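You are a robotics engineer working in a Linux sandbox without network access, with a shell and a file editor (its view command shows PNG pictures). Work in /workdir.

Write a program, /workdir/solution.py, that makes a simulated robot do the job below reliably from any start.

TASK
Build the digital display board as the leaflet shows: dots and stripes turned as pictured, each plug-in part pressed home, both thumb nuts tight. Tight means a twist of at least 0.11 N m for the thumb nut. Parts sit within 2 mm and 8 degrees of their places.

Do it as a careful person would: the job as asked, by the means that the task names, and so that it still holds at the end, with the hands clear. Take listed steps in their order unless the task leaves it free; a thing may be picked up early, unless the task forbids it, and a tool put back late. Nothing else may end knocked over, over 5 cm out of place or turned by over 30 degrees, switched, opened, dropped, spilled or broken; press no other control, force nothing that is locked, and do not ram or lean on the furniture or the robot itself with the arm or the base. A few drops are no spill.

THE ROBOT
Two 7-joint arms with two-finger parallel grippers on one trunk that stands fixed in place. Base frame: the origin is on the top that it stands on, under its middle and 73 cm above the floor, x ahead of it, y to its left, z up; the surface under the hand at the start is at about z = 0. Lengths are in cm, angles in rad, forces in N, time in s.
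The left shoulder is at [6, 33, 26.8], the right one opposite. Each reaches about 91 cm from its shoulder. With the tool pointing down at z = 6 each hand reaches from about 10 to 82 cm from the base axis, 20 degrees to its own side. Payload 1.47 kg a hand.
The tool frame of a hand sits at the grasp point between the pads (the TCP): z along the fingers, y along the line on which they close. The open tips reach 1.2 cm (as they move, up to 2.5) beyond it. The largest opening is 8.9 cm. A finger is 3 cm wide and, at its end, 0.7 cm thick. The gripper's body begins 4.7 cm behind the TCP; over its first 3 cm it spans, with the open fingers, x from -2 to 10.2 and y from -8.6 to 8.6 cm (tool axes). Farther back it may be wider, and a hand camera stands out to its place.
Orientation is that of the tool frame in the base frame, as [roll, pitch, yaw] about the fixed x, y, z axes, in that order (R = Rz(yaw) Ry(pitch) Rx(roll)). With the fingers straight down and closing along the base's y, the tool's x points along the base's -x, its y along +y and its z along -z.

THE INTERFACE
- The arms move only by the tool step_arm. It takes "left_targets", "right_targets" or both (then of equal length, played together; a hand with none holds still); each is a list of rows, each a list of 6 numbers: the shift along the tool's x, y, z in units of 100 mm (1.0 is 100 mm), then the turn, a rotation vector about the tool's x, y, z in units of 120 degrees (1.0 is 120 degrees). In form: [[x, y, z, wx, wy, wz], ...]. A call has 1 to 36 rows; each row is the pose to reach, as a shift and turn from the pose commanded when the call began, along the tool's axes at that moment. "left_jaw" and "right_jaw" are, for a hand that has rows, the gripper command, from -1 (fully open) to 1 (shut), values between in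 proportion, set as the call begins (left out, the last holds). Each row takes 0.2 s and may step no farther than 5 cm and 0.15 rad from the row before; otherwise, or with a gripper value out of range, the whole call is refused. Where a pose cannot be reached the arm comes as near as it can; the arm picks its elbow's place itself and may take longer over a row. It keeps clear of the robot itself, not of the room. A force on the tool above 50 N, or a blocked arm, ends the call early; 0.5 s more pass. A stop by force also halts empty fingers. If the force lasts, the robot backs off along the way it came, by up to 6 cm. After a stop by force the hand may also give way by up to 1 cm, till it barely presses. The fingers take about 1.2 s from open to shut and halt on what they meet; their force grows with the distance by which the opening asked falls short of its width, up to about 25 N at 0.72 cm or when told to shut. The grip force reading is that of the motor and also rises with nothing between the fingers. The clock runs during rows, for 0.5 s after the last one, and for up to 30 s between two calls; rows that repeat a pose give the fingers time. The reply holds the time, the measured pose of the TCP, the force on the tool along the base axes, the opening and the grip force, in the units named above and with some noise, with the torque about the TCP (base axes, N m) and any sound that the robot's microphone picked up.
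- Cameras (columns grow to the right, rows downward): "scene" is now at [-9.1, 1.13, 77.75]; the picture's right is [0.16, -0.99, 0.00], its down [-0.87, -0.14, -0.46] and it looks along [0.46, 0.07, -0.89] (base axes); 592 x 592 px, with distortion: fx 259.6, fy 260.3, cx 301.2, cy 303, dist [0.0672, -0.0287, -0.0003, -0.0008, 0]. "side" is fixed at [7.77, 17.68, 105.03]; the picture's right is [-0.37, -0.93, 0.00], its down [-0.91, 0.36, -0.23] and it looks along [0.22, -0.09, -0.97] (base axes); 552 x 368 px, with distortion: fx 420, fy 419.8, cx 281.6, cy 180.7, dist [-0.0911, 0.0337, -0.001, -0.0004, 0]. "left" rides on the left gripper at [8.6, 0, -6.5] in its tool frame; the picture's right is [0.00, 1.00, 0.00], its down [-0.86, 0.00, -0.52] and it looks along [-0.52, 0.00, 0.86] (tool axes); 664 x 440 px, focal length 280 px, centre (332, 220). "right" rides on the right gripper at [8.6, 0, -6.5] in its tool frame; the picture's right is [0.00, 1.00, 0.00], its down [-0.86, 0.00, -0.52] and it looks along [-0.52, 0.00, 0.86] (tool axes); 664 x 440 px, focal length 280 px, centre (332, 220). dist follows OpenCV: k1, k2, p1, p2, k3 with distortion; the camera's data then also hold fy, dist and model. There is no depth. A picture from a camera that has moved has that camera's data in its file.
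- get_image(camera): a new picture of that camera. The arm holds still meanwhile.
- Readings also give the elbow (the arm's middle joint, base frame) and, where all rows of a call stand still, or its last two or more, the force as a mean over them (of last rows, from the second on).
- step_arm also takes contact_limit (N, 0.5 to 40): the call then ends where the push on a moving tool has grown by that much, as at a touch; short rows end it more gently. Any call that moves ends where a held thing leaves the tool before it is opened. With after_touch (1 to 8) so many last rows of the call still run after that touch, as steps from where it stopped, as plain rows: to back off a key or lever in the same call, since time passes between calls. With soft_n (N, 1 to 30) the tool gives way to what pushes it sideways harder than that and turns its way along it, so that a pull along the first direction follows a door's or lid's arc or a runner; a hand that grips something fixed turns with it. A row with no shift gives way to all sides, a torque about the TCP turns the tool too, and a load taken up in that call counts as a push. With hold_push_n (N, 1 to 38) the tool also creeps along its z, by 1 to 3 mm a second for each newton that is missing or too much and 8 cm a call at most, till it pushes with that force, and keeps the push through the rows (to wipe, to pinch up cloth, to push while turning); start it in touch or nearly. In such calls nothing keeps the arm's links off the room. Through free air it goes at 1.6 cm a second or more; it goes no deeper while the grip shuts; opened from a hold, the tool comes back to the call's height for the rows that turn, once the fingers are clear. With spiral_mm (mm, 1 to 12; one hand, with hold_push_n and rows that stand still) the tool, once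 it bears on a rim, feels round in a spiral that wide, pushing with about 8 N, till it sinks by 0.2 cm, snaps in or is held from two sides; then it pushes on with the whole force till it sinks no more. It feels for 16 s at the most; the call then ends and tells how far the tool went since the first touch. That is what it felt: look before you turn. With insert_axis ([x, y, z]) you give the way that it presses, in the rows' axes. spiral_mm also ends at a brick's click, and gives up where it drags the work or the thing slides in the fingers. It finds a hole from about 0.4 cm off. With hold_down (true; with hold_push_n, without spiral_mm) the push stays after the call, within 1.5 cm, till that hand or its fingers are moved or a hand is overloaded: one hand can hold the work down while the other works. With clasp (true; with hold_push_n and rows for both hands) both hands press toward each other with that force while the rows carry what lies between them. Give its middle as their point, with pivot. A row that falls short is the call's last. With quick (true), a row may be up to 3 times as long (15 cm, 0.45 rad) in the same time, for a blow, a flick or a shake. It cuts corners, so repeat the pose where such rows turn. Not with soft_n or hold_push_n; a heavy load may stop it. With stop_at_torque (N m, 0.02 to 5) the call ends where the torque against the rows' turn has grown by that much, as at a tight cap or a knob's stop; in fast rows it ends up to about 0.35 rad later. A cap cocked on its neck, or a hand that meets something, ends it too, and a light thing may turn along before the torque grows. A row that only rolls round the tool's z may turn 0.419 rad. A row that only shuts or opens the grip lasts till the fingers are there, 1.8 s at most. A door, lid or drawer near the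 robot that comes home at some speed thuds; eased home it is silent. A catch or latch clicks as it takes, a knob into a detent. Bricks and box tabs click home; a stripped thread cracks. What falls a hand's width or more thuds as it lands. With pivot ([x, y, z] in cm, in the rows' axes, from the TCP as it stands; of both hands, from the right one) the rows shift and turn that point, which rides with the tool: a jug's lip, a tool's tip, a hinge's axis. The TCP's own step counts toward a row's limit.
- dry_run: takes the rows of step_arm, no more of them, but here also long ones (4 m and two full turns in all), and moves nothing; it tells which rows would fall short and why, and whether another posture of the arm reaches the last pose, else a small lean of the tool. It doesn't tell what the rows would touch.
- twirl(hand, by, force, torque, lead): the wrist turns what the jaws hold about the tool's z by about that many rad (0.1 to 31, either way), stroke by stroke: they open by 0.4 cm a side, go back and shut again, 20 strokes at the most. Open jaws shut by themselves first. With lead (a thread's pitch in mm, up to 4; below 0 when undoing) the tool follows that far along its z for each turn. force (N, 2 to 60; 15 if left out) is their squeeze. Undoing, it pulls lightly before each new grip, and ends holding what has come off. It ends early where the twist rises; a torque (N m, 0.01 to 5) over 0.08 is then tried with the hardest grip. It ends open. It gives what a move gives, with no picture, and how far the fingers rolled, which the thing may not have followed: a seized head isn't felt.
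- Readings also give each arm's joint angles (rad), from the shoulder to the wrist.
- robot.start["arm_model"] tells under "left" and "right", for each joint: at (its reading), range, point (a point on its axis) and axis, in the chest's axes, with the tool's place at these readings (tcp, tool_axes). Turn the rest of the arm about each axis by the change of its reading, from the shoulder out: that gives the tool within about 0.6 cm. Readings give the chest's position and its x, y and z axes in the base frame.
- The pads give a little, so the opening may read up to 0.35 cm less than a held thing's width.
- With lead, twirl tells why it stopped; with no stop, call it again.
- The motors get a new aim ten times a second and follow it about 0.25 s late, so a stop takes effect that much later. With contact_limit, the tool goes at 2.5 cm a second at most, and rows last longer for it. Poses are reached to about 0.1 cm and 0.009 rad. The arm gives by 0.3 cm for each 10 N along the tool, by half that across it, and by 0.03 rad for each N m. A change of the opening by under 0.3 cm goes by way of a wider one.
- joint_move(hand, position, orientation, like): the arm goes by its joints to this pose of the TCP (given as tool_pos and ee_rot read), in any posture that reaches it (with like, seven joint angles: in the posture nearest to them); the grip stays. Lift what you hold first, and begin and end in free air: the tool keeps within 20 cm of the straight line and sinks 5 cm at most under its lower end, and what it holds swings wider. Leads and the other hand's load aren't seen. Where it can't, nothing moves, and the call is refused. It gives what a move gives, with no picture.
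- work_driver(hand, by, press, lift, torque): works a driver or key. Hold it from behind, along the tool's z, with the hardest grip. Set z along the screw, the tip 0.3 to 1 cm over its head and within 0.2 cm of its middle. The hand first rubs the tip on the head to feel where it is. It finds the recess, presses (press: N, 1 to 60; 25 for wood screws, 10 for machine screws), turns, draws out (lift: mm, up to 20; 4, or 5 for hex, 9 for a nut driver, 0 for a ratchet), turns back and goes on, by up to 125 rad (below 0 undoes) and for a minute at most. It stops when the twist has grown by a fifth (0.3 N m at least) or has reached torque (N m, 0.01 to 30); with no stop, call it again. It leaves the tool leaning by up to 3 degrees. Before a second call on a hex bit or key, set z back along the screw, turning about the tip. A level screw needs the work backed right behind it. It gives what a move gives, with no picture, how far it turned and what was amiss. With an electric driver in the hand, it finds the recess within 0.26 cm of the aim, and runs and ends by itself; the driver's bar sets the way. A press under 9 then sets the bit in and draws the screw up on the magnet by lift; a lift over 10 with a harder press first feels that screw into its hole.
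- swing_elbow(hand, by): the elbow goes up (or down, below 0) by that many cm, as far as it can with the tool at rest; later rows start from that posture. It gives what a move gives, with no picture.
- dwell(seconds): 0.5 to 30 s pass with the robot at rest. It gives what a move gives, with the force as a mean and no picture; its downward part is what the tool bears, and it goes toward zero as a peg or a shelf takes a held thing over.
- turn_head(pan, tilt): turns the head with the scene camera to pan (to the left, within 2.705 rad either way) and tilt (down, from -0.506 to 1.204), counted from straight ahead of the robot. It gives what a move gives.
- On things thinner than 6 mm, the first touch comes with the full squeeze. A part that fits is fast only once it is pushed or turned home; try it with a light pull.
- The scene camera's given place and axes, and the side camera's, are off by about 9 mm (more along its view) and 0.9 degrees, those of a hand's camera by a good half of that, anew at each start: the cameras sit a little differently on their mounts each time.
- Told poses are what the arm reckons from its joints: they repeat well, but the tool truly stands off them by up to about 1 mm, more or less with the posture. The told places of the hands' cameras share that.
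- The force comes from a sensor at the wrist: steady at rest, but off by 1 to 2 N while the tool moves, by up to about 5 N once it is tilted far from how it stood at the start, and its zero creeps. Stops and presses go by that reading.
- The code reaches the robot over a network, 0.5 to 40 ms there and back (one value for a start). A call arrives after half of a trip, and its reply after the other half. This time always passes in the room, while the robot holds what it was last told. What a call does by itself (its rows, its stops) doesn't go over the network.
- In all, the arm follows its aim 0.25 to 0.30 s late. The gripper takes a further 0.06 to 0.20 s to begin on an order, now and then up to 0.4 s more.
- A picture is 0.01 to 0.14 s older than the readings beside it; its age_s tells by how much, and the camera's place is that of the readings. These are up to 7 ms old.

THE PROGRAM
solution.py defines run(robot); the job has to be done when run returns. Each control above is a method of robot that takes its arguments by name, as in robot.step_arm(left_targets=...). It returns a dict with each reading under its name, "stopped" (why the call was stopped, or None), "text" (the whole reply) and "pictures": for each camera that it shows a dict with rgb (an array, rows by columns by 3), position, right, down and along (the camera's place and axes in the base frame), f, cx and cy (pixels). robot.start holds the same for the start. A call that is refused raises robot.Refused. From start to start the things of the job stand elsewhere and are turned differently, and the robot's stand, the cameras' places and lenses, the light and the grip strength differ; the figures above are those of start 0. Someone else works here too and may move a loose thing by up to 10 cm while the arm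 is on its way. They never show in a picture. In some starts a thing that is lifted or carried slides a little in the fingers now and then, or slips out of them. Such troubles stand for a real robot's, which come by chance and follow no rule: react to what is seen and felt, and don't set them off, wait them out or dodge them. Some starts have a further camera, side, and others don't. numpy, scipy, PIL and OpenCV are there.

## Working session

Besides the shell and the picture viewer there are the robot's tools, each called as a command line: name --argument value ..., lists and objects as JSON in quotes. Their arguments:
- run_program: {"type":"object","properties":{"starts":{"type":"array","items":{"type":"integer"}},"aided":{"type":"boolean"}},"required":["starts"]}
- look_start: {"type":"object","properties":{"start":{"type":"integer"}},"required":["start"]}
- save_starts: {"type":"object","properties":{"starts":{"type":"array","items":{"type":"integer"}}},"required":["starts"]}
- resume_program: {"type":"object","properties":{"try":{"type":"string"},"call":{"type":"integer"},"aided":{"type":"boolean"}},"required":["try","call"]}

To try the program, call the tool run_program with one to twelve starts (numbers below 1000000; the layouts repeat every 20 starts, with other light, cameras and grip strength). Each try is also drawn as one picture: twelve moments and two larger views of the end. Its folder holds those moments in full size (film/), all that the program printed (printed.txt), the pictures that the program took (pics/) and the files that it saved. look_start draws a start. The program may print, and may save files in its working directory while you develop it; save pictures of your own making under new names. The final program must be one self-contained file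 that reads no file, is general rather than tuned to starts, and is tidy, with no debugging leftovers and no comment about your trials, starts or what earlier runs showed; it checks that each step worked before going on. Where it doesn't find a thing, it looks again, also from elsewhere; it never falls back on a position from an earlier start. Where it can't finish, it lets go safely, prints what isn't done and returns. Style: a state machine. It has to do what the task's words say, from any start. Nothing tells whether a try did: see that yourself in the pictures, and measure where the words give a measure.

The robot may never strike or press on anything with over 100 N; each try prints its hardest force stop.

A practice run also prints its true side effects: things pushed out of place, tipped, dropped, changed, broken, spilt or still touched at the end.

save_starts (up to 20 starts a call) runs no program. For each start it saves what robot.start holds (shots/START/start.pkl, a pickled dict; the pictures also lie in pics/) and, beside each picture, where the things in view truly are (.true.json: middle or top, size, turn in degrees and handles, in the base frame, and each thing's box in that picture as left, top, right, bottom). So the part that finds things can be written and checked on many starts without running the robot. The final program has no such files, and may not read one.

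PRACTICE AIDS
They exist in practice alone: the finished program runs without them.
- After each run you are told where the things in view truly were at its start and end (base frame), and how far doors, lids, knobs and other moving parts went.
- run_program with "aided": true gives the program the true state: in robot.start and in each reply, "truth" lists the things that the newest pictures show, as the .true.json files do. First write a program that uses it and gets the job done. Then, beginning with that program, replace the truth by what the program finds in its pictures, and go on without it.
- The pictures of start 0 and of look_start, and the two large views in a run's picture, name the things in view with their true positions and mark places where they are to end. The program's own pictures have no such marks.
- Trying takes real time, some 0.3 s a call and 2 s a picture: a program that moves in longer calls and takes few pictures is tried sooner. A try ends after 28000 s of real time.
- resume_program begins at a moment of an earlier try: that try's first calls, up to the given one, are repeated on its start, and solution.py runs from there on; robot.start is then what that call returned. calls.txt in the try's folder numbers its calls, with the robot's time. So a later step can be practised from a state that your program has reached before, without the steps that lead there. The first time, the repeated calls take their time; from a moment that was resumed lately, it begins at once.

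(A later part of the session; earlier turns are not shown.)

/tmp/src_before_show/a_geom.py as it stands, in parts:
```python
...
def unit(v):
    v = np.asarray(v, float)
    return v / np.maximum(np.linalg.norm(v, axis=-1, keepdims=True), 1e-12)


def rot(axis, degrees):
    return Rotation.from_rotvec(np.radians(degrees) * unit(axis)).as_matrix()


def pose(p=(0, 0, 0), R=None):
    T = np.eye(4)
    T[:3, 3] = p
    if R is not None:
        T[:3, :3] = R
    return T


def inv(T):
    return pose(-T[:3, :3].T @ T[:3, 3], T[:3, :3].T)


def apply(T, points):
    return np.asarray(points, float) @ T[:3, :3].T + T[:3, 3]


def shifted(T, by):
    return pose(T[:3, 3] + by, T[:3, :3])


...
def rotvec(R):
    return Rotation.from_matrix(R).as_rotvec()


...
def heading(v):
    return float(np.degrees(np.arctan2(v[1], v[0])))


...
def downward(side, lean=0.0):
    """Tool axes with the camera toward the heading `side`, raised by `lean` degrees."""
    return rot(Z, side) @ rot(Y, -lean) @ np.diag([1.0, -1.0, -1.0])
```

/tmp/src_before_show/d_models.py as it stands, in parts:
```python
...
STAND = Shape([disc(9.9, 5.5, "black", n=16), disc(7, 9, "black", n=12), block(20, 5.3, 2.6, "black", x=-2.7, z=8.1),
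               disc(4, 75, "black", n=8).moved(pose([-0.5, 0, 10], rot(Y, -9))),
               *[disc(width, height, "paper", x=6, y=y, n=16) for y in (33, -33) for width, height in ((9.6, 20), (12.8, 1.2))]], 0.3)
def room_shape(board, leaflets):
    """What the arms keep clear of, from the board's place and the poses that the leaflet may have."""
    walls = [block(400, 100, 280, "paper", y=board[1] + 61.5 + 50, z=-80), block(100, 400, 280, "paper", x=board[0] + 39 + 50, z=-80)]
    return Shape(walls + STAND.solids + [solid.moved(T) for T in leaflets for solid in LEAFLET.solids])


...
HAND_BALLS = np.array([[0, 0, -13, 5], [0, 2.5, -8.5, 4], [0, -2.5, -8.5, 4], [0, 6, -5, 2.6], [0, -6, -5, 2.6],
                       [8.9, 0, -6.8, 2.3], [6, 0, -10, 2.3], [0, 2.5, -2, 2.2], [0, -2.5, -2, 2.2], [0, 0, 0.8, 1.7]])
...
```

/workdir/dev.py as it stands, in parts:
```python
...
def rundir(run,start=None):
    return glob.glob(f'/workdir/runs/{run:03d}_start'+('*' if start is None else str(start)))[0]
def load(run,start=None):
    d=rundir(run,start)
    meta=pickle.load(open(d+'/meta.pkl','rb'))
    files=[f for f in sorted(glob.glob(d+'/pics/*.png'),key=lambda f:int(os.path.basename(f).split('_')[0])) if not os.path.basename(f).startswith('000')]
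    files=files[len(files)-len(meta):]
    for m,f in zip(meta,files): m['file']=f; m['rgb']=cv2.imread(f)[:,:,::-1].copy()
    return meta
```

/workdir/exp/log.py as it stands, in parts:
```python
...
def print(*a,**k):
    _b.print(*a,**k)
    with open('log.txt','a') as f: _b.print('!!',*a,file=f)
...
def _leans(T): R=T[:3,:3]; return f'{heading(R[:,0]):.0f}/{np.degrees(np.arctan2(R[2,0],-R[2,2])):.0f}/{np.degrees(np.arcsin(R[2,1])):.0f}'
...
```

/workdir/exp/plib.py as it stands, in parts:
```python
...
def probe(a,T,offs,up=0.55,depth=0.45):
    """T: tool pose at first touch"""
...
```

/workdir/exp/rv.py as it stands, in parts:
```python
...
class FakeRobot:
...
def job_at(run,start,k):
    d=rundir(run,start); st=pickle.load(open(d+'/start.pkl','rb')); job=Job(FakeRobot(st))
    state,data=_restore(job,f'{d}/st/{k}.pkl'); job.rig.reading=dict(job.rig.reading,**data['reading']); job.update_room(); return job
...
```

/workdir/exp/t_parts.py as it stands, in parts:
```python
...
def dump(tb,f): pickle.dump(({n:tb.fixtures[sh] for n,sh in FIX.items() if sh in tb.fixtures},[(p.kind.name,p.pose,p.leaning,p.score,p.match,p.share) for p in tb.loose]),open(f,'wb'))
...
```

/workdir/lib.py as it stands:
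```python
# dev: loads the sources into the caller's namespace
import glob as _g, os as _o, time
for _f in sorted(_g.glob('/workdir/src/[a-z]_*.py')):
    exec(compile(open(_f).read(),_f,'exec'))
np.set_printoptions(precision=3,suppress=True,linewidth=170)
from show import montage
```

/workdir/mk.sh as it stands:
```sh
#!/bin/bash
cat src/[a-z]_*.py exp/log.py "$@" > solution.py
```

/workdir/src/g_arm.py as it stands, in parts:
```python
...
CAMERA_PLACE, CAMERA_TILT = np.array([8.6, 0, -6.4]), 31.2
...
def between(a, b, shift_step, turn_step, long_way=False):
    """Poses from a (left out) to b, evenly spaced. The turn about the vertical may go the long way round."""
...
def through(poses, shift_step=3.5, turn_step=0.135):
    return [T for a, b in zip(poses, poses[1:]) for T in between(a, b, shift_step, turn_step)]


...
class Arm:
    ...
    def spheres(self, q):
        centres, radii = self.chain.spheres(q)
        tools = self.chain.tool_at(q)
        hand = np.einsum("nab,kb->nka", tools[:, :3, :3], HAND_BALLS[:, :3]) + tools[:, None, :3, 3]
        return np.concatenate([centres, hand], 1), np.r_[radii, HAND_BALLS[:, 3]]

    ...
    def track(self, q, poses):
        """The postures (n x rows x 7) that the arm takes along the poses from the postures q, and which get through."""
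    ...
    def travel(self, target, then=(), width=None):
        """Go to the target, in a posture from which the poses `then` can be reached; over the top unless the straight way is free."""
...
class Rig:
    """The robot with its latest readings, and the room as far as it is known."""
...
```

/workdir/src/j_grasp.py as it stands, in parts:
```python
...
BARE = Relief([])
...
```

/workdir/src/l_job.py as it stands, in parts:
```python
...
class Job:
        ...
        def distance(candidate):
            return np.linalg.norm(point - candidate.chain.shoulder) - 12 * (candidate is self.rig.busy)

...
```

run_program --starts '[29,30,31,32,33,34]' --aided true

```text
start 29: the program ran to its end; ended at 783 s after 390 calls; force stops 0; side effects: none; picture: runs/024_start29/film.png
truly, at the start (base frame, cm): coin cell middle [20.9, -34.0, 2.0], turned -93.0 degrees; white spacer middle [37.4, 10.8, 0.9], turned -37.0 degrees; white spacer middle [16.4, -5.4, 0.9], turned 61.0 degrees; red window pane middle [30.2, -29.1, 2.1], turned -93.0 degrees; digit module middle [17.8, 22.2, 0.7], turned 6.0 degrees; digit module middle [20.1, 28.0, 0.7], turned -102.0 degrees; digit module middle [40.8, 24.1, 0.7], turned 13.0 degrees; digit module middle [27.4, 29.4, 1.8], turned -24.0 degrees; colon module middle [39.2, 17.6, 0.7], turned -52.0 degrees; long chip middle [17.1, 8.9, 0.5], turned 5.0 degrees; short chip middle [19.1, -1.8, 0.5], turned -22.0 degrees; blue capacitor middle [34.6, 39.7, 0.7], turned -151.0 degrees; brown capacitor middle [38.4, -2.8, 0.5], turned -90.0 degrees; orange relay middle [24.6, 36.5, 1.0], turned -69.0 degrees; buzzer module middle [28.3, 13.5, 1.8], turned -70.0 degrees; white fuse middle [21.1, -29.1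, 2.0], turned -93.0 degrees
truly, at the end (base frame, cm): coin cell middle [20.9, -34.0, 2.0], turned -93.0 degrees; white spacer middle [37.4, 10.8, 0.9], turned -37.0 degrees; white spacer middle [16.4, -5.4, 0.9], turned 61.0 degrees; red window pane middle [30.2, -29.1, 2.1], turned -93.0 degrees; digit module middle [17.8, 22.2, 0.7], turned 6.0 degrees; digit module middle [20.1, 28.0, 0.7], turned -102.0 degrees; digit module middle [40.8, 24.1, 0.7], turned 13.0 degrees; digit module middle [27.4, 29.4, 1.8], turned -24.0 degrees; colon module middle [39.2, 17.6, 0.7], turned -52.0 degrees; long chip middle [17.1, 8.9, 0.5], turned 5.0 degrees; short chip middle [19.1, -1.8, 0.5], turned -22.0 degrees; blue capacitor middle [27.0, -6.4, 3.5], turned -96.0 degrees; brown capacitor middle [26.8, -9.4, 2.7], turned -74.0 degrees; orange relay middle [24.6, 36.5, 1.0], turned -69.0 degrees; buzzer module middle [28.3, 13.5, 1.8], turned -70.0 degrees; white fuse middle [21.1, -29.1, 2.0], turned -93.0 degrees
blue capacitor: the pins point the wrong way for this grip
blue capacitor: the part does not go home
blue capacitor: no blue capacitor is in sight
blue capacitor: no blue capacitor is in sight
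blue capacitor: no blue capacitor is in sight
blue capacitor: no blue capacitor is in sight
blue capacitor: no blue capacitor is in sight
Not done: blue capacitor, buzzer, relay, cell, red cap, yellow cap, left spacer, right spacer, pane, left nut, right nut, fuse, digit 1, digit 2, digit 3, digit 4, colon, long chip, short chip
t 782.8 pics 124 cpu 265 MB 403

start 30: the program ran to its end; ended at 1183 s after 484 calls; force stops 0; side effects: none; picture: runs/024_start30/film.png
truly, at the start (base frame, cm): coin cell middle [31.3, -35.0, 2.0], turned -105.0 degrees; white spacer middle [17.3, -40.3, 0.9], turned 75.0 degrees; white spacer middle [18.7, -6.9, 0.9], turned 10.0 degrees; red window pane middle [41.4, -32.2, 2.1], turned -105.0 degrees; digit module middle [43.7, -7.0, 0.7], turned -176.0 degrees; digit module middle [33.8, 5.1, 0.7], turned 106.0 degrees; digit module middle [44.4, 14.6, 0.7], turned -56.0 degrees; digit module middle [44.9, 30.4, 0.7], turned -165.0 degrees; colon module middle [46.5, 24.9, 0.7], turned 109.0 degrees; long chip middle [33.2, 32.4, 0.5], turned -46.0 degrees; short chip middle [12.8, 7.1, 0.5], turned 103.0 degrees; blue capacitor middle [26.0, 29.1, 0.6], turned 108.0 degrees; brown capacitor middle [27.3, 25.4, 1.0], turned 119.0 degrees; orange relay middle [24.0, -8.6, 1.0], turned 54.0 degrees; buzzer module middle [19.9, 7.0, 0.8], turned 101.0 degrees; white fuse middle [32.5, -30.3, 2.0], turned -105.0 degrees
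truly, at the end (base frame, cm): coin cell middle [28.7, -11.2, 2.6], turned -90.0 degrees; white spacer middle [36.4, -15.6, 2.4], turned 62.0 degrees; white spacer middle [36.3, 0.2, 2.4], turned 153.0 degrees; red window pane middle [36.3, -7.7, 3.4], turned -90.0 degrees; digit module middle [43.7, -7.0, 0.7], turned -176.0 degrees; digit module middle [33.8, 5.1, 0.7], turned 106.0 degrees; digit module middle [44.4, 14.6, 0.7], turned -56.0 degrees; digit module middle [44.9, 30.4, 0.7], turned -165.0 degrees; colon module middle [46.5, 24.9, 0.7], turned 109.0 degrees; long chip middle [33.2, 32.4, 0.5], turned -46.0 degrees; short chip middle [12.8, 7.1, 0.5], turned 103.0 degrees; blue capacitor middle [31.8, -11.2, 3.1], turned -82.0 degrees; brown capacitor middle [31.8, -14.5, 2.8], turned -81.0 degrees; orange relay middle [28.7, -1.0, 2.7], turned -89.0 degrees; buzzer module middle [28.7, -4.4, 2.4], turned -89.0 degrees; white fuse middle [28.7, -7.9, 2.4], turned 90.0 degrees
buzzer: the part lies beside its seat
buzzer: the pins point the wrong way for this grip
right spacer: the right arm did not get through: it fell short
t 1183.1 pics 120 cpu 116 MB 402

start 31: the program ran to its end; ended at 787 s after 398 calls; force stops 0; side effects: pressed on wallx+ with the arm or base; picture: runs/024_start31/film.png
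truly, at the start (base frame, cm): coin cell middle [29.8, -28.6, 2.0], turned -90.0 degrees; white spacer middle [38.6, -36.2, 0.9], turned -125.0 degrees; white spacer middle [48.1, -19.4, 0.9], turned -173.0 degrees; red window pane middle [38.8, -23.2, 2.1], turned -90.0 degrees; digit module middle [21.6, 31.5, 0.7], turned -99.0 degrees; digit module middle [25.1, 37.7, 0.7], turned 6.0 degrees; digit module middle [23.1, 0.3, 0.7], turned 47.0 degrees; digit module middle [43.2, 16.2, 0.7], turned -13.0 degrees; colon module middle [24.0, 10.1, 0.7], turned -125.0 degrees; long chip middle [14.7, 20.8, 0.5], turned 81.0 degrees; short chip middle [43.4, 24.6, 0.5], turned 99.0 degrees; blue capacitor middle [37.3, 33.9, 2.5], turned 83.0 degrees; brown capacitor middle [30.5, 27.7, 1.9], turned 165.0 degrees; orange relay middle [43.4, 31.7, 1.0], turned 110.0 degrees; buzzer module middle [42.8, 41.4, 0.8], turned 109.0 degrees; white fuse middle [29.7, -23.7, 2.0], turned -90.0 degrees
truly, at the end (base frame, cm): coin cell middle [29.8, -28.6, 2.0], turned -90.0 degrees; white spacer middle [38.6, -36.2, 0.9], turned -125.0 degrees; white spacer middle [48.1, -19.4, 0.9], turned -173.0 degrees; red window pane middle [38.8, -23.2, 2.1], turned -90.0 degrees; digit module middle [21.6, 31.5, 0.7], turned -99.0 degrees; digit module middle [25.1, 37.7, 0.7], turned 6.0 degrees; digit module middle [23.1, 0.3, 0.7], turned 47.0 degrees; digit module middle [44.2, 13.4, 0.7], turned -13.0 degrees; colon module middle [24.0, 10.1, 0.7], turned -125.0 degrees; long chip middle [14.7, 20.8, 0.5], turned 81.0 degrees; short chip middle [43.4, 24.6, 0.5], turned 99.0 degrees; blue capacitor middle [37.3, 33.9, 2.5], turned 83.0 degrees; brown capacitor middle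 [31.8, -4.4, 2.7], turned -117.0 degrees; orange relay middle [43.4, 31.7, 1.0], turned 110.0 degrees; buzzer module middle [42.8, 41.4, 0.8], turned 109.0 degrees; white fuse middle [29.7, -23.7, 2.0], turned -90.0 degrees
brown capacitor: no brown capacitor is in sight
brown capacitor: no brown capacitor is in sight
brown capacitor: the left arm was stopped: stopped (left hand): the arm was blocked (forearm on something outside); the commanded pose is now the measured one
blue capacitor: no blue capacitor is in sight
blue capacitor: no blue capacitor is in sight
blue capacitor: no blue capacitor is in sight
blue capacitor: no blue capacitor is in sight
blue capacitor: no blue capacitor is in sight
Not done: blue capacitor, buzzer, relay, cell, red cap, yellow cap, left spacer, right spacer, pane, left nut, right nut, fuse, digit 1, digit 2, digit 3, digit 4, colon, long chip, short chip
t 787.3 pics 145 cpu 365 MB 404

start 32: the program ran to its end; ended at 515 s after 326 calls; force stops 0; side effects: none; picture: runs/024_start32/film.png
truly, at the start (base frame, cm): coin cell middle [17.8, -36.1, 2.0], turned -94.0 degrees; white spacer middle [32.5, -41.9, 0.9], turned 9.0 degrees; white spacer middle [14.5, -16.2, 0.9], turned -32.0 degrees; red window pane middle [27.1, -31.3, 2.1], turned -94.0 degrees; digit module middle [15.1, 13.5, 0.7], turned 79.0 degrees; digit module middle [34.2, 13.3, 0.7], turned -18.0 degrees; digit module middle [22.0, 26.2, 1.8], turned -148.0 degrees; digit module middle [17.6, 32.0, 1.2], turned -118.0 degrees; colon module middle [22.4, 14.0, 1.5], turned -178.0 degrees; long chip middle [22.4, 41.4, 0.5], turned 177.0 degrees; short chip middle [32.8, 5.3, 0.5], turned 67.0 degrees; blue capacitor middle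 [26.7, 28.9, 1.6], turned -26.0 degrees; brown capacitor middle [25.9, 34.0, 0.5], turned 70.0 degrees; orange relay middle [11.3, 20.8, 1.0], turned 69.0 degrees; buzzer module middle [13.2, -10.6, 0.8], turned -51.0 degrees; white fuse middle [18.0, -31.2, 2.0], turned -94.0 degrees
truly, at the end (base frame, cm): coin cell middle [17.8, -36.1, 2.0], turned -94.0 degrees; white spacer middle [32.5, -41.9, 0.9], turned 9.0 degrees; white spacer middle [14.5, -16.2, 0.9], turned -32.0 degrees; red window pane middle [27.1, -31.3, 2.1], turned -94.0 degrees; digit module middle [15.1, 13.5, 0.7], turned 79.0 degrees; digit module middle [34.2, 13.3, 0.7], turned -18.0 degrees; digit module middle [22.0, 26.2, 1.8], turned -148.0 degrees; digit module middle [17.6, 32.0, 1.2], turned -118.0 degrees; colon module middle [22.4, 14.0, 1.5], turned -178.0 degrees; long chip middle [22.4, 41.4, 0.5], turned 177.0 degrees; short chip middle [32.8, 5.3, 0.5], turned 67.0 degrees; blue capacitor middle [21.8, -6.2, 3.0], turned -82.0 degrees; brown capacitor middle [21.8, -9.5, 2.7], turned -81.0 degrees; orange relay middle [18.7, 4.1, 2.7], turned 90.0 degrees; buzzer module middle [18.7, 0.6, 2.4], turned 91.0 degrees; white fuse middle [18.0, -31.2, 2.0], turned -94.0 degrees
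relay: the left arm did not get through: it fell short
cell: the right arm did not get through: it fell short
cell: the right arm did not get through: it fell short
cell: the right arm did not get through: it fell short
cell: the right arm did not get through: it fell short
cell: the right arm did not get through: it fell short
cell: the right arm did not get through: it fell short
cell: the right arm did not get through: it fell short
cell: the right arm did not get through: it fell short
cell: the right arm did not get through: it fell short
cell: the right arm did not get through: it fell short
cell: the right arm did not get through: it fell short
cell: the right arm did not get through: it fell short
cell: the right arm did not get through: it fell short
cell: the right arm did not get through: it fell short
cell: the right arm did not get through: it fell short
cell: the right arm did not get through: it fell short
Not done: cell, red cap, yellow cap, left spacer, right spacer, pane, left nut, right nut, fuse, digit 1, digit 2, digit 3, digit 4, colon, long chip, short chip
t 515.0 pics 76 cpu 60 MB 399

start 33: the program ran to its end; ended at 1226 s after 636 calls; force stops 0; side effects: d nut2 is still touched; picture: runs/024_start33/film.png
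truly, at the start (base frame, cm): coin cell middle [29.7, -42.3, 2.0], turned -96.0 degrees; white spacer middle [25.0, -43.5, 0.9], turned 173.0 degrees; white spacer middle [24.0, -37.0, 0.9], turned 86.0 degrees; red window pane middle [39.2, -38.0, 2.1], turned -96.0 degrees; digit module middle [43.2, -0.1, 0.7], turned 116.0 degrees; digit module middle [22.0, -11.0, 0.7], turned 119.0 degrees; digit module middle [23.5, 22.7, 0.7], turned 108.0 degrees; digit module middle [25.4, 11.4, 0.7], turned 12.0 degrees; colon module middle [43.0, 9.6, 0.7], turned -8.0 degrees; long chip middle [40.6, 24.5, 0.5], turned -175.0 degrees; short chip middle [29.0, 20.7, 1.5], turned 159.0 degrees; blue capacitor middle [45.1, 21.0, 0.7], turned -162.0 degrees; brown capacitor middle [22.4, 4.4, 0.5], turned -87.0 degrees; orange relay middle [36.9, 0.1, 1.0], turned 79.0 degrees; buzzer module middle [46.3, -5.1, 0.8], turned -11.0 degrees; white fuse middle [30.2, -37.5, 2.0], turned -96.0 degrees
truly, at the end (base frame, cm): coin cell middle [28.7, -16.3, 2.6], turned 90.0 degrees; white spacer middle [36.4, -20.7, 2.4], turned 112.0 degrees; white spacer middle [36.3, -4.9, 2.4], turned -4.0 degrees; red window pane middle [36.4, -12.7, 3.4], turned -90.0 degrees; digit module middle [43.2, -0.1, 0.7], turned 116.0 degrees; digit module middle [22.0, -11.0, 0.7], turned 119.0 degrees; digit module middle [23.5, 22.7, 0.7], turned 108.0 degrees; digit module middle [25.4, 11.4, 0.7], turned 12.0 degrees; colon module middle [43.0, 9.6, 0.7], turned -8.0 degrees; long chip middle [40.6, 24.5, 0.5], turned -175.0 degrees; short chip middle [29.0, 20.7, 1.5], turned 159.0 degrees; blue capacitor middle [31.8, -16.2, 3.0], turned -83.0 degrees; brown capacitor middle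 [31.8, -19.6, 2.7], turned -94.0 degrees; orange relay middle [28.7, -6.0, 2.7], turned 90.0 degrees; buzzer module middle [28.7, -9.4, 2.4], turned 85.0 degrees; white fuse middle [30.2, -37.5, 2.0], turned -96.0 degrees
buzzer: the part does not go in
buzzer: the left arm did not get through: it fell short
left spacer: there is no room to press the part
left nut: the right arm did not get through: it fell short
right nut: the right arm did not get through: it fell short
right nut: the right arm finds no free way to [  8.  -42.9   7.8]
right nut: the right arm did not get through: it fell short
right nut: the right arm finds no free way to [  8.5 -43.1   7.8]
right nut: the right arm finds no free way to [  8.1 -43.3   7.8]
right nut: the right arm did not get through: it fell short
right nut: row 1 steps farther than a row can; nothing moved
right nut: row 1 steps farther than a row can; nothing moved
right nut: row 1 steps farther than a row can; nothing moved
right nut: row 1 steps farther than a row can; nothing moved
right nut: row 1 steps farther than a row can; nothing moved
right nut: row 1 steps farther than a row can; nothing moved
right nut: row 1 steps farther than a row can; nothing moved
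right nut: row 1 steps farther than a row can; nothing moved
right nut: row 1 steps farther than a row can; nothing moved
right nut: row 1 steps farther than a row can; nothing moved
Not done: right nut, fuse, digit 1, digit 2, digit 3, digit 4, colon, long chip, short chip
right nut: row 1 steps farther than a row can; nothing moved
t 1221.6 pics 122 cpu 152 MB 398

start 34: the program ran to its end; ended at 1269 s after 672 calls; force stops 0; side effects: d nut1 is still touched; picture: runs/024_start34/film.png
truly, at the start (base frame, cm): coin cell middle [28.9, -31.3, 2.0], turned -86.0 degrees; white spacer middle [31.5, -24.8, 1.9], turned 108.0 degrees; white spacer middle [19.9, 0.2, 0.9], turned 47.0 degrees; red window pane middle [37.5, -25.2, 2.1], turned -86.0 degrees; digit module middle [28.2, 42.6, 0.7], turned 103.0 degrees; digit module middle [46.4, 38.4, 0.7], turned 42.0 degrees; digit module middle [42.8, 0.8, 0.7], turned 174.0 degrees; digit module middle [21.8, 35.1, 0.7], turned -31.0 degrees; colon module middle [28.8, 37.7, 0.9], turned 16.0 degrees; long chip middle [25.4, 22.8, 0.5], turned 59.0 degrees; short chip middle [20.3, 10.7, 0.5], turned 148.0 degrees; blue capacitor middle [44.0, 34.8, 0.7], turned -59.0 degrees; brown capacitor middle [22.3, 8.1, 0.5], turned -73.0 degrees; orange relay middle [31.8, 15.6, 0.8], turned 46.0 degrees; buzzer module middle [44.9, 28.1, 0.8], turned 167.0 degrees; white fuse middle [28.5, -26.4, 2.0], turned -86.0 degrees
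truly, at the end (base frame, cm): coin cell middle [28.8, -1.3, 2.6], turned 90.0 degrees; white spacer middle [36.3, 10.2, 2.4], turned -74.0 degrees; white spacer middle [36.4, -5.6, 2.4], turned 42.0 degrees; red window pane middle [36.4, 2.2, 3.4], turned -90.0 degrees; digit module middle [28.2, 42.6, 0.7], turned 103.0 degrees; digit module middle [46.4, 38.4, 0.7], turned 42.0 degrees; digit module middle [42.8, 0.8, 0.7], turned 174.0 degrees; digit module middle [21.8, 35.1, 0.7], turned -31.0 degrees; colon module middle [28.8, 37.7, 0.9], turned 16.0 degrees; long chip middle [25.4, 22.8, 0.5], turned 59.0 degrees; short chip middle [20.3, 10.7, 0.5], turned 148.0 degrees; blue capacitor middle [31.8, -1.2, 3.0], turned -98.0 degrees; brown capacitor middle [31.8, -4.6, 2.7], turned -94.0 degrees; orange relay middle [28.7, 9.0, 2.7], turned -90.0 degrees; buzzer module middle [28.7, 5.6, 2.4], turned 95.0 degrees; white fuse middle [28.4, -26.4, 2.0], turned -86.0 degrees
buzzer: the part lies beside its seat
cell: the part slipped out of the fingers
cell: no cell is in sight
yellow cap: the part slipped out of the fingers
yellow cap: no yellow cap is in sight
yellow cap: the left arm finds no free way to [10.6  9.8  7.4]
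right nut: the right arm did not get through: it fell short
right nut: the right arm finds no free way to [ 13.8 -25.6   7.8]
right nut: the right arm did not get through: it fell short
right nut: the right arm did not get through: it fell short
right nut: the right arm did not get through: it fell short
right nut: the right arm did not get through: it fell short
right nut: the right arm did not get through: it fell short
right nut: the right arm did not get through: it fell short
right nut: the right arm did not get through: it fell short
right nut: the right arm did not get through: it fell short
right nut: the right arm did not get through: it fell short
right nut: the right arm did not get through: it fell short
right nut: the right arm did not get through: it fell short
right nut: the right arm did not get through: it fell short
right nut: the right arm did not get through: it fell short
right nut: the right arm did not get through: it fell short
Not done: right nut, fuse, digit 1, digit 2, digit 3, digit 4, colon, long chip, short chip
right nut: the right arm did not get through: it fell short
t 1269.3 pics 149 cpu 160 MB 404
```

```bash
cd /workdir && for s in 30 32 33 34; do echo "== $s"; grep -n -m2 -B5 "fell short" runs/024_start$s/log.txt | cut -c1-230; done
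```

```text
== 30
485-   #358 654 jo l0  p=[29.91,30.29,25.96] F=[-0.7,0.5,-0.1] w=1.43  
486-   #359 658 jo r0  p=[23.48,-44.14,10.97] F=[0.3,-0.4,0.3] w=1.73  
487-   #360 660 st r4 jaw=-1.0 p=[23.46,-44.12,7.4] F=[0.3,-0.2,0.6] w=8.88  
488-   #361 pic 90 right e=[-0.01 -0.    0.03] [ 0 -2  3]
489-   #362 661 st r4  p=[22.58,-37.43,7.36] F=[0.3,-0.4,0.6] w=8.88  right hand out of reach, approached as far as the arm can: row 3 (row 3: the arm would meet the robot's body; short by 2.3 cm and 0.0 rad)
490:!! right spacer: the right arm did not get through: it fell short
== 32
286-   #224 398 st l1  p=[19.43,0.93,10.96] F=[-0.4,-0.2,-0.6] w=2.08  
287-   #225 403 jo l0  p=[15.26,14.61,11.01] F=[-0.1,-0.2,0.0] w=2.08  
288-   #226 405 st l4 jaw=-1.0 p=[15.22,14.56,7.31] F=[0.0,0.2,0.1] w=8.83  
289-   #227 pic 54 left e=[-0.08 -0.   -0.06] [-3  1 -1]
290-   #228 406 st l4  p=[18.19,22.45,7.4] F=[-0.2,0.4,0.1] w=8.83  left hand out of reach, approached as far as the arm can: row 3 (row 3: the arm would meet the robot's body; short by 0.6 cm and 0.0 rad)
291:!! relay: the left arm did not get through: it fell short
--
328-   #253 449 jo l0  p=[29.98,35.3,26.03] F=[0.0,0.0,-0.1] w=2.28  
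329-   #254 454 jo r0  p=[23.72,-40.54,11.01] F=[-0.7,0.4,-0.5] w=8.88  
330-   #255 456 st r4 jaw=-1.0 p=[23.76,-40.6,6.1] F=[-0.4,0.3,-0.5] w=8.88  
331-   #256 pic 60 right e=[ 0.01 -0.03  0.  ] [ 4  0 -2]
332-   #257 457 st r4  p=[23.74,-36.95,6.13] F=[-0.1,-0.1,-0.4] w=8.88  right hand out of reach, approached as far as the arm can: row 2 (row 2: the arm would meet the robot's body; short by 2.4 cm and 0.0 rad)
333:!! cell: the right arm did not get through: it fell short
== 33
232-!! buzzer: the part does not go in
233-[25] call 183 RECOVER buzzer 
234-[26] call 183 SET_DOWN buzzer 
235-   #184 350 st l23  p=[40.28,-6.93,10.58] F=[-0.5,0.0,0.3] w=1.59  
236-   #185 353 st l12  p=[46.16,-5.65,7.45] F=[-0.1,-0.3,-0.1] w=1.59  
237:!! buzzer: the left arm did not get through: it fell short
--
584-   #420 804 st r1  p=[36.36,-13.61,10.97] F=[0.2,0.6,0.3] w=4.6  
585-   #421 809 jo r0  p=[17.06,-50.13,11.01] F=[0.4,0.3,0.1] w=4.6  
586-   #422 811 st r4 jaw=-1.0 p=[17.08,-50.15,7.2] F=[0.0,0.3,0.4] w=8.88  
587-   #423 pic 101 right e=[-0.04 -0.03  0.01] [2 0 4]
588-   #424 812 st r4  p=[10.54,-48.89,7.18] F=[0.3,-0.1,0.0] w=8.88  right hand out of reach, approached as far as the arm can: row 3 (row 3: the arm would meet the robot's body; short by 2.3 cm and 0.0 rad)
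589:!! left nut: the right arm did not get through: it fell short
== 34
779-   #557 pic 143 right e=[ 0.01 -0.05 -0.04] [4 0 3]
780-  . review nut -> nut [ 13.87 -25.56   0.36] up 1.00 yaw -5 m 3.6 s 0.64 l 0 moved [ 0.04 -0.03  0.  ]
781-[127] call 557 PLAN right nut 
782-[128] call 557 PICK right nut right cost 4.3 w 1.8 gap 0.45 -95/30/0 > 45/30/0 seats=True at [ 13.9 -25.6   0. ]
783-   #558 1163 st r5 jaw=0.39 p=[13.72,-21.22,7.68] F=[0.1,0.9,0.3] w=2.71  right hand out of reach, approached as far as the arm can: row 3 (row 3: the arm would meet the robot's body; short by 2.2 cm and 0.14 rad)
784:!! right nut: the right arm did not get through: it fell short
--
882-   #606 1247 st r10 lim=4 p=[13.92,-25.3,2.96] F=[0.3,1.1,1.2] w=2.71  
883-   #607 1248 st r2 jaw=1.0 p=[13.92,-25.3,2.95] F=[0.0,1.1,1.2] w=1.76  
884-   #608 1250 st r7  p=[13.88,-25.33,5.5] F=[0.9,0.7,0.6] w=1.76  
885-[139] call 608 SEAT right nut 
886-   #609 1251 st r2  p=[13.94,-25.29,6.57] F=[0.7,0.7,0.4] w=1.76  right hand out of reach, approached as far as the arm can: row 1 (row 1: the arm would meet the robot's body; short by 1.5 cm and 0.0 rad)
887:!! right nut: the right arm did not get through: it fell short
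```

```bash
cd /workdir && cat > /tmp/t.py <<'EOF'
from rv import *
import re
seen=set()
for run,starts in ((23,(24,25,26,27,28,80)),(24,range(29,35))):
  for s in starts:
    L=open(rundir(run,s)+'/log.txt').read().split('\n')
    for i,l in enumerate(L):
        if "would meet" in l:
            k=next((int(m[1]) for x in L[i:i+4] if (m:=re.match(r'\[(\d+)\] call \d+ RECOVER',x))),None)
            if k is None: continue
            job=job_at(run,s,k); arm=job.rig.busy; T=arm.pose
            key=(s,tuple((T[:3,3]/2).round()))
            if key in seen: continue
            seen.add(key)
            c,r=arm.spheres(arm.joints); c=c[0]; sh=arm.chain.shoulder
            d=np.hypot(*(c-sh)[:,:2].T)-r; j=8+d[8:].argmin()
            own=cdist(c[14:],c[:6])-r[14:,None]-r[:6]; a,b=np.unravel_index(own.argmin(),own.shape)
            cam=apply(T,CAMERA_PLACE)
            print(run,s,arm.name[0],T[:3,3].round(1),_leans(T),'q',arm.joints.round(1),f'col {d[j]:.1f} ball {j} z {c[j,2]:.0f}',f'own {own.min():.1f} {a+14}-{b}',f'cam {np.hypot(*(cam-sh)[:2]):.1f} tcp {np.hypot(*(T[:3,3]-sh)[:2]):.1f} mast {STAND.distance(c[8:]).__sub__(r[8:]).min():.1f}')
print(len(r))
EOF
./py /tmp/t.py; grep -h -o "row [0-9]*: [a-z][^;]*;" runs/02[34]*/log.txt | sed 's/row [0-9]*: //' | sort | uniq -c
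```

```text
     25 the arm would meet the robot's body;Traceback (most recent call last):
  File "/tmp/t.py", line 19, in <module>
    print(run,s,arm.name[0],T[:3,3].round(1),_leans(T),'q',arm.joints.round(1),f'col {d[j]:.1f} ball {j} z {c[j,2]:.0f}',f'own {own.min():.1f} {a+14}-{b}',f'cam {np.hypot(*(cam-sh)[:2]):.1f} tcp {np.hypot(*(T[:3,3]-sh)[:2]):.1f} mast {STAND.distance(c[8:]).__sub__(r[8:]).min():.1f}')
                                             ^^^^^^
NameError: name '_leans' is not defined
```

```bash
cd /workdir && grep -n -m1 -B8 "REFUSED step_arm" runs/024_start33/log.txt | cut -c1-260; sed -n 222,237p runs/024_start33/log.txt | cut -c1-330
```

```text
837-   #554 1217 st r10 lim=4 p=[8.12,-42.53,3.14] F=[1.0,0.9,0.1] w=2.68  
838-   #555 1218 st r2 jaw=1.0 p=[8.12,-42.53,3.13] F=[0.9,0.6,0.1] w=1.64  
839-   #556 1220 st r7  p=[8.09,-42.54,5.59] F=[0.7,0.6,-0.2] w=1.64  
840-[129] call 556 SEAT right nut 
841-   #557 1222 st r15  p=[8.97,-41.93,10.96] F=[0.8,0.7,-0.2] w=1.64  right hand out of reach, approached as far as the arm can: row 3 (row 3: the arm would meet the robot's body; short by 2.2 cm and 0.087 rad)
842-!! right nut: the right arm did not get through: it fell short
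843-[130] call 557 RECOVER right nut 
844-[131] call 557 SET_DOWN right nut 
845:   REFUSED step_arm row 1 steps farther than a row can; nothing moved
   #177 319 st l3  p=[28.65,-9.23,7.95] F=[-0.2,-0.3,0.3] w=1.59  
   #178 321 st l6 lim=6 p=[28.66,-9.25,5.81] F=[-0.4,0.0,0.1] w=1.59  
   #179 pic 45 left e=[ 0.    0.   -0.05] [0 2 2]
   #180 322 st l5  p=[28.62,-9.33,5.61] F=[0.2,-0.1,-0.1] w=1.59  
   #181 325 st l18 lim=9.0 p=[28.68,-9.38,5.21] F=[0.2,-0.2,1.4] w=1.59 row 12: touch 
  . push 0.5 False
   #182 343 st l2 n=14.0 mm=4 axi=[-2.5870377554595222e-20,5.789476010604924e-19,1.0] p=[28.67,-9.33,5.12] F=[2.9,2.9,6.8] w=1.59  the left tool went since the first touch: [-0.02, 0.07, -0.04]
  . spiral 0.41 [0.02 0.01] False
   #183 344 st l6  p=[28.37,-9.44,5.34] F=[-0.2,0.1,-0.1] w=1.59  
  . load 0.0
!! buzzer: the part does not go in
[25] call 183 RECOVER buzzer 
[26] call 183 SET_DOWN buzzer 
   #184 350 st l23  p=[40.28,-6.93,10.58] F=[-0.5,0.0,0.3] w=1.59  
   #185 353 st l12  p=[46.16,-5.65,7.45] F=[-0.1,-0.3,-0.1] w=1.59  
!! buzzer: the left arm did not get through: it fell short
```

```bash
cd /workdir && cat >> exp/rv.py <<'EOF'
def _leans(T): R=T[:3,:3]; return f'{heading(R[:,0]):.0f}/{np.degrees(np.arctan2(R[2,0],-R[2,2])):.0f}/{np.degrees(np.arcsin(R[2,1])):.0f}'
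EOF
./py /tmp/t.py; ./py - <<'EOF'
from rv import *
import pickle
d=pickle.load(open(rundir(24,33)+'/st/130.pkl','rb')); print(d['reading']['text'][:600]); print(d['reading']['stopped'])
EOF
```

```text
t: 1221.6
left_tool_pos: [25.97, 25.32, 25.96]
left_ee_rot: [-3.138, 0.002, 0.531]
left_ft_force: [0.3, 0.2, -0.1]
left_ft_torque: [-0.02, 0.04, 0.0]
left_opening: 1.68
left_gripper_force: 0.0
left_joint angles: [-0.047, -1.012, 0.283, 2.669, 0.237, 1.475, 0.613]
left_elbow: [-16.1, 30.51, 46.59]
right_tool_pos: [8.97, -41.93, 10.96]
right_ee_rot: [3.141, 0.529, -1.344]
right_ft_force: [0.8, 0.7, -0.2]
right_ft_torque: [-0.1, 0.09, 0.07]
right_opening: 1.64
right_gripper_force: 28.1
right_joint angles: [-1.293, -0.749, -0.01, 3.007, 0.016, 1.412, 0.038]
right_elbow: [1.5, -17.51, 51.78]
right 
NoneTraceback (most recent call last):
  File "/tmp/t.py", line 19, in <module>
    print(run,s,arm.name[0],T[:3,3].round(1),_leans(T),'q',arm.joints.round(1),f'col {d[j]:.1f} ball {j} z {c[j,2]:.0f}',f'own {own.min():.1f} {a+14}-{b}',f'cam {np.hypot(*(cam-sh)[:2]):.1f} tcp {np.hypot(*(T[:3,3]-sh)[:2]):.1f} mast {STAND.distance(c[8:]).__sub__(r[8:]).min():.1f}')
                                             ^^^^^^
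NameError: name '_leans' is not defined
```

```bash
cd /workdir && echo "leans=_leans" >> exp/rv.py && sed -i 's/_leans/leans/' /tmp/t.py && ./py /tmp/t.py; ./py - <<'EOF'
from rv import *
import pickle
d=pickle.load(open(rundir(24,33)+'/st/130.pkl','rb')); print(d['reading']['text'][600:])
EOF
```

```text
23 80 l [21.6 31.   7.3] 92/0/0 q [ 1.2 -0.4 -0.8  2.8  2.6 -0.7 -0.7] col -0.8 ball 8 z 57 own 0.5 19-0 cam 16.6 tcp 15.7 mast 2.4
24 30 r [ 22.6 -37.4   7.4] -173/-0/-0 q [ 0.7 -0.3 -0.8  2.8  2.8 -0.6  0.2] col 1.5 ball 9 z 60 own 2.3 19-1 cam 9.7 tcp 17.2 mast 2.4
24 32 l [18.2 22.4  7.4] 160/0/0 q [-0.2 -0.3  0.7  2.8 -2.8 -0.6 -0.2] col 0.5 ball 9 z 60 own 1.7 19-1 cam 8.7 tcp 16.1 mast 1.4
24 32 r [ 23.7 -37.    6.1] 180/0/0 q [-1.5 -0.3  1.1  2.8 -2.6 -0.6 -0.9] col -2.5 ball 8 z 57 own 2.2 18-0 cam 10.0 tcp 18.2 mast 2.7
24 32 r [ 23.7 -37.    6.1] 180/0/-0 q [-1.5 -0.3  1.1  2.8 -2.6 -0.6 -0.9] col -3.2 ball 8 z 57 own 2.3 18-0 cam 10.0 tcp 18.2 mast 2.7
24 33 r [ 10.5 -48.9   7.2] 80/0/0 q [-2.2 -0.3  0.7  2.8 -2.8 -0.6 -0.1] col -3.4 ball 8 z 57 own 2.0 19-0 cam 9.5 tcp 16.5 mast 2.3
24 33 r [  8.2 -44.7   7.7] 142/32/-0 q [-1.5 -0.6  0.6  3.   0.1  1.2  2.6] col 1.9 ball 12 z 51 own 3.0 14-0 cam 9.3 tcp 11.9 mast 2.2
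24 33 r [  7.1 -44.   10.8] 46/33/-0 q [-1.3 -0.9 -0.7  3.  -0.2  1.4 -2.4] col 4.7 ball 14 z 40 own 3.1 15-1 cam 9.1 tcp 11.1 mast 2.1
24 33 r [  9.  -41.9  11. ] -77/-30/0 q [-1.3 -0.7 -0.   3.   0.   1.4  0. ] col -2.5 ball 13 z 47 own 5.8 15-3 cam 20.0 tcp 9.4 mast 2.6
24 34 r [ 13.7 -21.2   7.7] -108/21/0 q [ 0.7 -0.7  0.5  3.   0.3  1.1  2.7] col 1.2 ball 12 z 51 own 3.6 14-0 cam 8.6 tcp 14.1 mast 1.6
24 34 r [ 13.9 -25.3   6.6] -111/37/0 q [ 0.3 -0.5  0.8  2.9  0.2  1.2  2.8] col 0.5 ball 8 z 57 own 4.4 14-0 cam 8.5 tcp 11.1 mast 1.4
30
hand out of reach, approached as far as the arm can: row 3 (row 3: the arm would meet the robot's body; short by 2.2 cm and 0.087 rad)
right joints allow a turn about the tool's z of: [0.0, 0.0]
chest position: [0.01, 0.0, 26.79]
chest axes: [[1.0, 0.0, 0.0], [0.0, 1.0, 0.0], [0.0, 0.0, 1.0]]
```

```bash
cd /workdir && cat > exp/o_probe.py <<'EOF'
def run(robot):
    rig=Rig(robot); arm=rig.arms['right']; out=[]
    rig.room=room_shape(np.array([33,0,0]),[]); rig.relief=BARE; rig.busy=arm
    rig.arms['left'].travel(pose([28,42,26],downward(0)))
    arm.travel(pose([28,-22,14],downward(0)))
    n=0
    for post,dirs in (((6,-33),(0,50,-60)),((0,0),(-5,-45,-75))):
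        for d in dirs:
            u=rot(Z,d)@X
            for z in (3,9):
                for side in range(0,360,45):
                    for lean in (-30,0,30,55):
                        R=downward(side+d,lean); rs=np.arange(24,5.9,-0.6)
                        poses=[pose(np.r_[post,z]+r*u,R) for r in rs]
                        poses=[between(arm.aim,poses[0],99,99)[0]]+poses
                        rows=[[float(v) for v in np.r_[(inv(arm.aim)@T)[:3,3]/10,rotvec((inv(arm.aim)@T)[:3,:3])/np.radians(120)]] for T in poses]
                        try: t=robot.dry_run(right_targets=rows)['text']
                        except robot.Refused as e: t='REFUSED '+str(e)
                        out.append((post,d,z,side,lean,poses,t))
                        if n<3 or n%97==0: print(t[:420])
                        n+=1
    _pickle.dump((arm.joints,arm.aim,out,dict(robot.start,pictures=None)),open('probe.pkl','wb'))
EOF
./mk.sh exp/o_probe.py
```

```text
(no output)
```

run_program --starts '[0]' --aided true

```text
start 0: the program ran to its end; ended at 30 s after 388 calls; force stops 0; side effects: none; picture: runs/025_start0/film.png
truly, at the start (base frame, cm): coin cell middle [29.8, -28.6, 2.0], turned -90.0 degrees; red window pane middle [38.8, -23.3, 2.1], turned -90.0 degrees; digit module middle [40.1, 38.7, 0.7], turned 132.0 degrees; digit module middle [30.6, 32.3, 1.8], turned 131.0 degrees; digit module middle [31.3, 44.1, 0.7], turned 129.0 degrees; digit module middle [22.3, 16.5, 0.7], turned 103.0 degrees; colon module middle [46.2, 40.4, 0.7], turned 153.0 degrees; long chip middle [19.3, 21.4, 0.5], turned -153.0 degrees; short chip middle [44.6, 12.4, 0.5], turned 86.0 degrees; blue capacitor middle [25.1, 36.6, 0.7], turned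 -178.0 degrees; brown capacitor middle [23.9, 9.3, 0.5], turned 118.0 degrees; orange relay middle [31.7, 37.8, 1.0], turned 57.0 degrees; buzzer module middle [45.2, 5.3, 0.8], turned -37.0 degrees; white fuse middle [29.7, -23.7, 2.0], turned -90.0 degrees; red button cap middle [45.7, -14.6, 0.5], turned 132.0 degrees; yellow button cap middle [58.3, -21.4, 0.5], turned 74.0 degrees
truly, at the end (base frame, cm): coin cell middle [29.8, -28.6, 2.0], turned -90.0 degrees; white spacer middle [11.2, -3.2, 0.9], turned -91.0 degrees; red window pane middle [38.8, -23.3, 2.1], turned -90.0 degrees; digit module middle [40.1, 38.7, 0.7], turned 132.0 degrees; digit module middle [30.6, 32.3, 1.8], turned 131.0 degrees; digit module middle [31.3, 44.1, 0.7], turned 129.0 degrees; digit module middle [22.3, 16.5, 0.7], turned 103.0 degrees; colon module middle [46.2, 40.4, 0.7], turned 153.0 degrees; long chip middle [19.3, 21.4, 0.5], turned -153.0 degrees; short chip middle [44.6, 12.4, 0.5], turned 86.0 degrees; blue capacitor middle [25.1, 36.6, 0.7], turned -178.0 degrees; brown capacitor middle [23.9, 9.3, 0.5], turned 118.0 degrees; orange relay middle [31.7, 37.8, 1.0], turned 57.0 degrees; buzzer module middle [45.2, 5.3, 0.8], turned -37.0 degrees; white fuse middle [29.7, -23.7, 2.0], turned -90.0 degrees; red button cap middle [45.7, -14.6, 0.5], turned 132.0 degrees
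right hand would fall short: row 29, 30, 31, 32 (row 29: the arm would meet the robot's body; short by 0.6 cm and 0.0 rad; no clear posture reaches the last pose from here)
right hand would fall short: row 13, 14, 15, 16, 17, 18, 19, 20, 21, 22, 23, 24, 25, 26, 27, 28, 29, 30, 31, 32 (row 13: the arm would meet the robot's body; short by 0.6 cm and 0.0 rad; no clear posture reaches the last pose from here)
right hand would fall short: row 1, 2, 3, 4, 5, 6, 7, 8, 9, 10, 11, 12, 13, 14, 15, 16, 17, 18, 19, 20, 21, 22, 23, 24, 25, 26, 27, 28, 29, 30, 31, 32 (row 1: joint 4 at its end (1 is at the shoulder); short by 6.9 cm and 0.244 rad; no clear posture reaches the last pose from here)
right hand would fall short: row 19, 20, 21, 22, 23, 24, 25, 26, 27, 28, 29, 30, 31, 32 (row 19: joint 2, 4 at its end (1 is at the shoulder); short by 0.8 cm and 0.0 rad; no clear posture reaches the last pose from here)
right hand would fall short: row 18, 19, 20, 21, 22, 23, 24, 25, 26, 27, 28, 29, 30, 31, 32 (row 18: the arm would meet the robot's body; short by 0.6 cm and 0.0 rad; no clear posture reaches the last pose from here)
right hand would fall short: row 3, 4, 5, 6, 7, 8, 9, 10, 11, 12, 13, 14, 15, 16, 17, 18, 19, 20, 21, 22, 23, 24, 25, 26, 27, 28, 29, 30, 31, 32 (row 3: the arm would meet the robot's body; short by 0.4 cm and 0.0 rad; no clear posture reaches the last pose from here)
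```

```bash
cd /workdir && cat > exp/t_probe.py <<'EOF'
from rv import *
import re
q0,aim,out,st=pickle.load(open('runs/025_start0/probe.pkl','rb'))
st=pickle.load(open('shots/0/start.pkl','rb'))
rig=Rig(FakeRobot(st)); arm=rig.arms['right']
rows=[]
for post,d,z,side,lean,poses,t in out:
    m=re.search(r'\(row (\d+): ([^;]*); short by ([\d.]+)',t)
    if not m:
        rows.append((post,d,z,side,lean,poses[-1],'none',None)); continue
    k=int(m[1])-1
    if k==0: continue
    T=shifted(poses[k],float(m[3])*unit(poses[0][:3,3]-poses[-1][:3,3]))
    path,good=arm.track(q0,through([aim,poses[0]])+poses[1:k]) 
    rows.append((post,d,z,side,lean,T,'body' if 'body' in m[2] else 'joint',path[0,-1] if good[0] else None))
pickle.dump(rows,open('/tmp/rows.pkl','wb'))
for post in ((6,-33),(0,0)):
  for d in sorted({r[1] for r in rows if r[0]==post}):
    for z in (3,9):
        s=[]
        for r in rows:
            if r[:3]==(post,d,z) and r[6]!='joint':
                T=r[5]; g=STAND.distance(apply(T,HAND_BALLS[:,:3]))-HAND_BALLS[:,3]
                s.append(f"{r[3]}/{r[4]}:{'>' if r[6]=='none' else ''}{g.min():.1f}b{g.argmin()}")
        print(post,d,z,' '.join(s))
EOF
./py exp/t_probe.py
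```

```text
(6, -33) -60 3 0/-30:0.1b9 0/0:7.8b2 45/-30:2.9b8 45/0:5.4b4 90/-30:3.1b4 90/0:4.2b4 135/-30:7.8b2 135/0:5.3b4 135/30:1.8b5 180/0:1.9b5 180/30:0.8b5 180/55:0.1b9 225/30:2.5b5 225/55:3.8b7 270/-30:1.6b3 270/0:4.2b3 270/30:3.1b3 270/55:2.1b3 315/-30:1.7b7 315/0:5.3b3
(6, -33) -60 9 0/-30:2.0b9 45/-30:4.3b4 90/-30:2.4b4 90/0:2.4b4 135/30:1.8b5 135/55:4.0b8 180/0:1.6b5 180/30:0.5b5 180/55:1.2b9 225/30:2.8b5 225/55:4.9b7 270/-30:1.5b3 270/0:2.4b3 270/30:2.4b3 270/55:1.7b3 315/-30:3.5b3
(6, -33) 0 3 0/-30:0.0b9 0/0:7.7b2 45/-30:3.3b8 45/0:5.5b4 90/-30:3.3b4 90/0:4.2b4 90/30:3.3b4 90/55:2.1b4 135/0:5.5b4 135/30:3.1b5 135/55:4.1b8 180/30:1.9b5 180/55:0.1b9 225/0:6.3b5 225/30:3.4b5 225/55:4.1b7 270/-30:3.5b3 270/0:4.2b3 270/30:3.3b3 270/55:2.1b3 315/-30:3.3b7 315/0:5.5b3
(6, -33) 0 9 0/-30:2.0b9 45/-30:4.8b4 90/-30:2.1b4 90/0:2.7b4 90/30:2.4b4 90/55:2.0b4 135/30:3.4b5 135/55:5.2b8 180/0:1.7b5 180/30:0.7b5 180/55:1.1b9 225/30:3.4b5 225/55:5.3b7 270/-30:2.4b3 270/0:2.7b3 270/30:2.1b3 270/55:1.9b3 315/-30:4.8b3
(6, -33) 50 3 0/-30:0.6b9 0/0:7.6b2 45/-30:2.7b8 45/0:5.5b4 90/-30:2.1b4 90/0:4.2b4 90/30:3.2b4 90/55:2.1b4 135/30:5.5b4 135/55:3.9b8 180/0:5.0b5 180/30:0.5b5 180/55:0.2b9 225/0:6.3b5 225/30:2.0b5 225/55:3.2b7 270/-30:3.5b3 270/0:4.2b3 270/30:2.1b3 270/55:1.3b3 315/-30:3.1b7 315/0:5.3b3
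(6, -33) 50 9 0/-30:2.2b9 45/-30:3.8b4 45/30:9.5b4 90/-30:1.4b4 90/0:2.0b4 90/30:2.1b4 90/55:1.7b4 135/30:4.4b5 135/55:5.1b8 180/0:2.7b5 180/30:1.0b5 180/55:1.4b9 225/30:2.3b5 225/55:4.2b7 270/-30:2.1b3 270/0:2.0b3 270/30:1.4b3 270/55:1.3b3 315/-30:4.6b3
(0, 0) -75 3 180/-30:0.3b5
(0, 0) -75 9 
(0, 0) -45 3 0/-30:>-1.2b2 0/0:-3.2b2 0/30:-1.4b0 45/-30:-0.5b4 45/0:-2.5b4 90/-30:-2.1b2 90/0:-1.1b4 135/-30:-3.1b2 135/0:-2.7b5 180/-30:0.4b5 180/0:-2.1b5 180/30:-1.3b5 180/55:>-1.2b9 225/0:-2.5b3 225/30:-0.4b3 225/55:1.2b3 270/30:-2.1b1 270/55:-0.9b3 315/30:-3.3b1 315/55:-3.8b1
(0, 0) -45 9 0/-30:>-1.7b8 0/0:>-1.9b8 0/30:1.3b0 0/55:1.6b0 45/-30:-2.0b8 45/0:-1.9b8 90/-30:-0.8b8 90/0:-0.2b4 135/-30:-0.7b4 135/0:-0.2b8 180/-30:-1.9b5 180/0:-0.7b5 180/30:>-1.7b7 180/55:>-1.2b7 225/-30:-1.1b7 225/0:-1.9b7 225/30:-2.0b7 225/55:-2.4b7 270/0:4.5b5 270/30:-0.8b7 270/55:-1.4b3 315/0:-0.2b7 315/30:-0.4b3 315/55:-1.1b3
(0, 0) -5 3 0/-30:>-1.3b1 0/0:-3.2b1 0/30:-1.4b0 45/-30:0.1b4 45/0:-3.2b2 45/30:-4.3b2 45/55:-2.9b2 90/-30:-2.2b2 90/0:-2.5b4 90/30:-1.8b4 90/55:-0.4b4 135/-30:-4.3b2 135/0:-3.2b2 135/30:-0.6b2 135/55:1.2b2 180/-30:-1.0b6 180/0:-3.2b5 180/30:>-1.5b5 180/55:>-1.2b9 225/-30:-4.3b1 225/0:-3.2b1 225/30:0.1b3 225/55:1.1b3 270/-30:-1.8b3 270/0:-2.5b3 270/30:-2.2b1 270/55:-0.9b3 315/-30:-0.7b1 315/0:-3.2b1 315/30:-4.3b1 315/55:-3.8b1
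(0, 0) -5 9 0/-30:>-2.2b8 0/0:>-1.9b8 0/30:1.7b1 0/55:0.8b0 45/-30:-2.2b8 45/0:-1.9b8 45/30:-2.2b8 45/55:-1.4b4 90/-30:-2.2b8 90/0:-1.9b8 90/30:-2.2b8 90/55:-2.6b8 135/-30:-2.2b8 135/0:-1.9b8 135/30:-1.8b8 135/55:-2.1b9 180/-30:-2.6b5 180/0:-0.8b5 180/30:>-2.2b7 180/55:>-2.1b9 225/0:-1.9b7 225/30:-2.2b7 225/55:-2.5b7 270/-30:-2.2b7 270/0:-1.9b7 270/30:-2.2b7 315/-30:-1.9b9 315/0:-1.9b7 315/30:-2.2b7 315/55:-1.4b3
```

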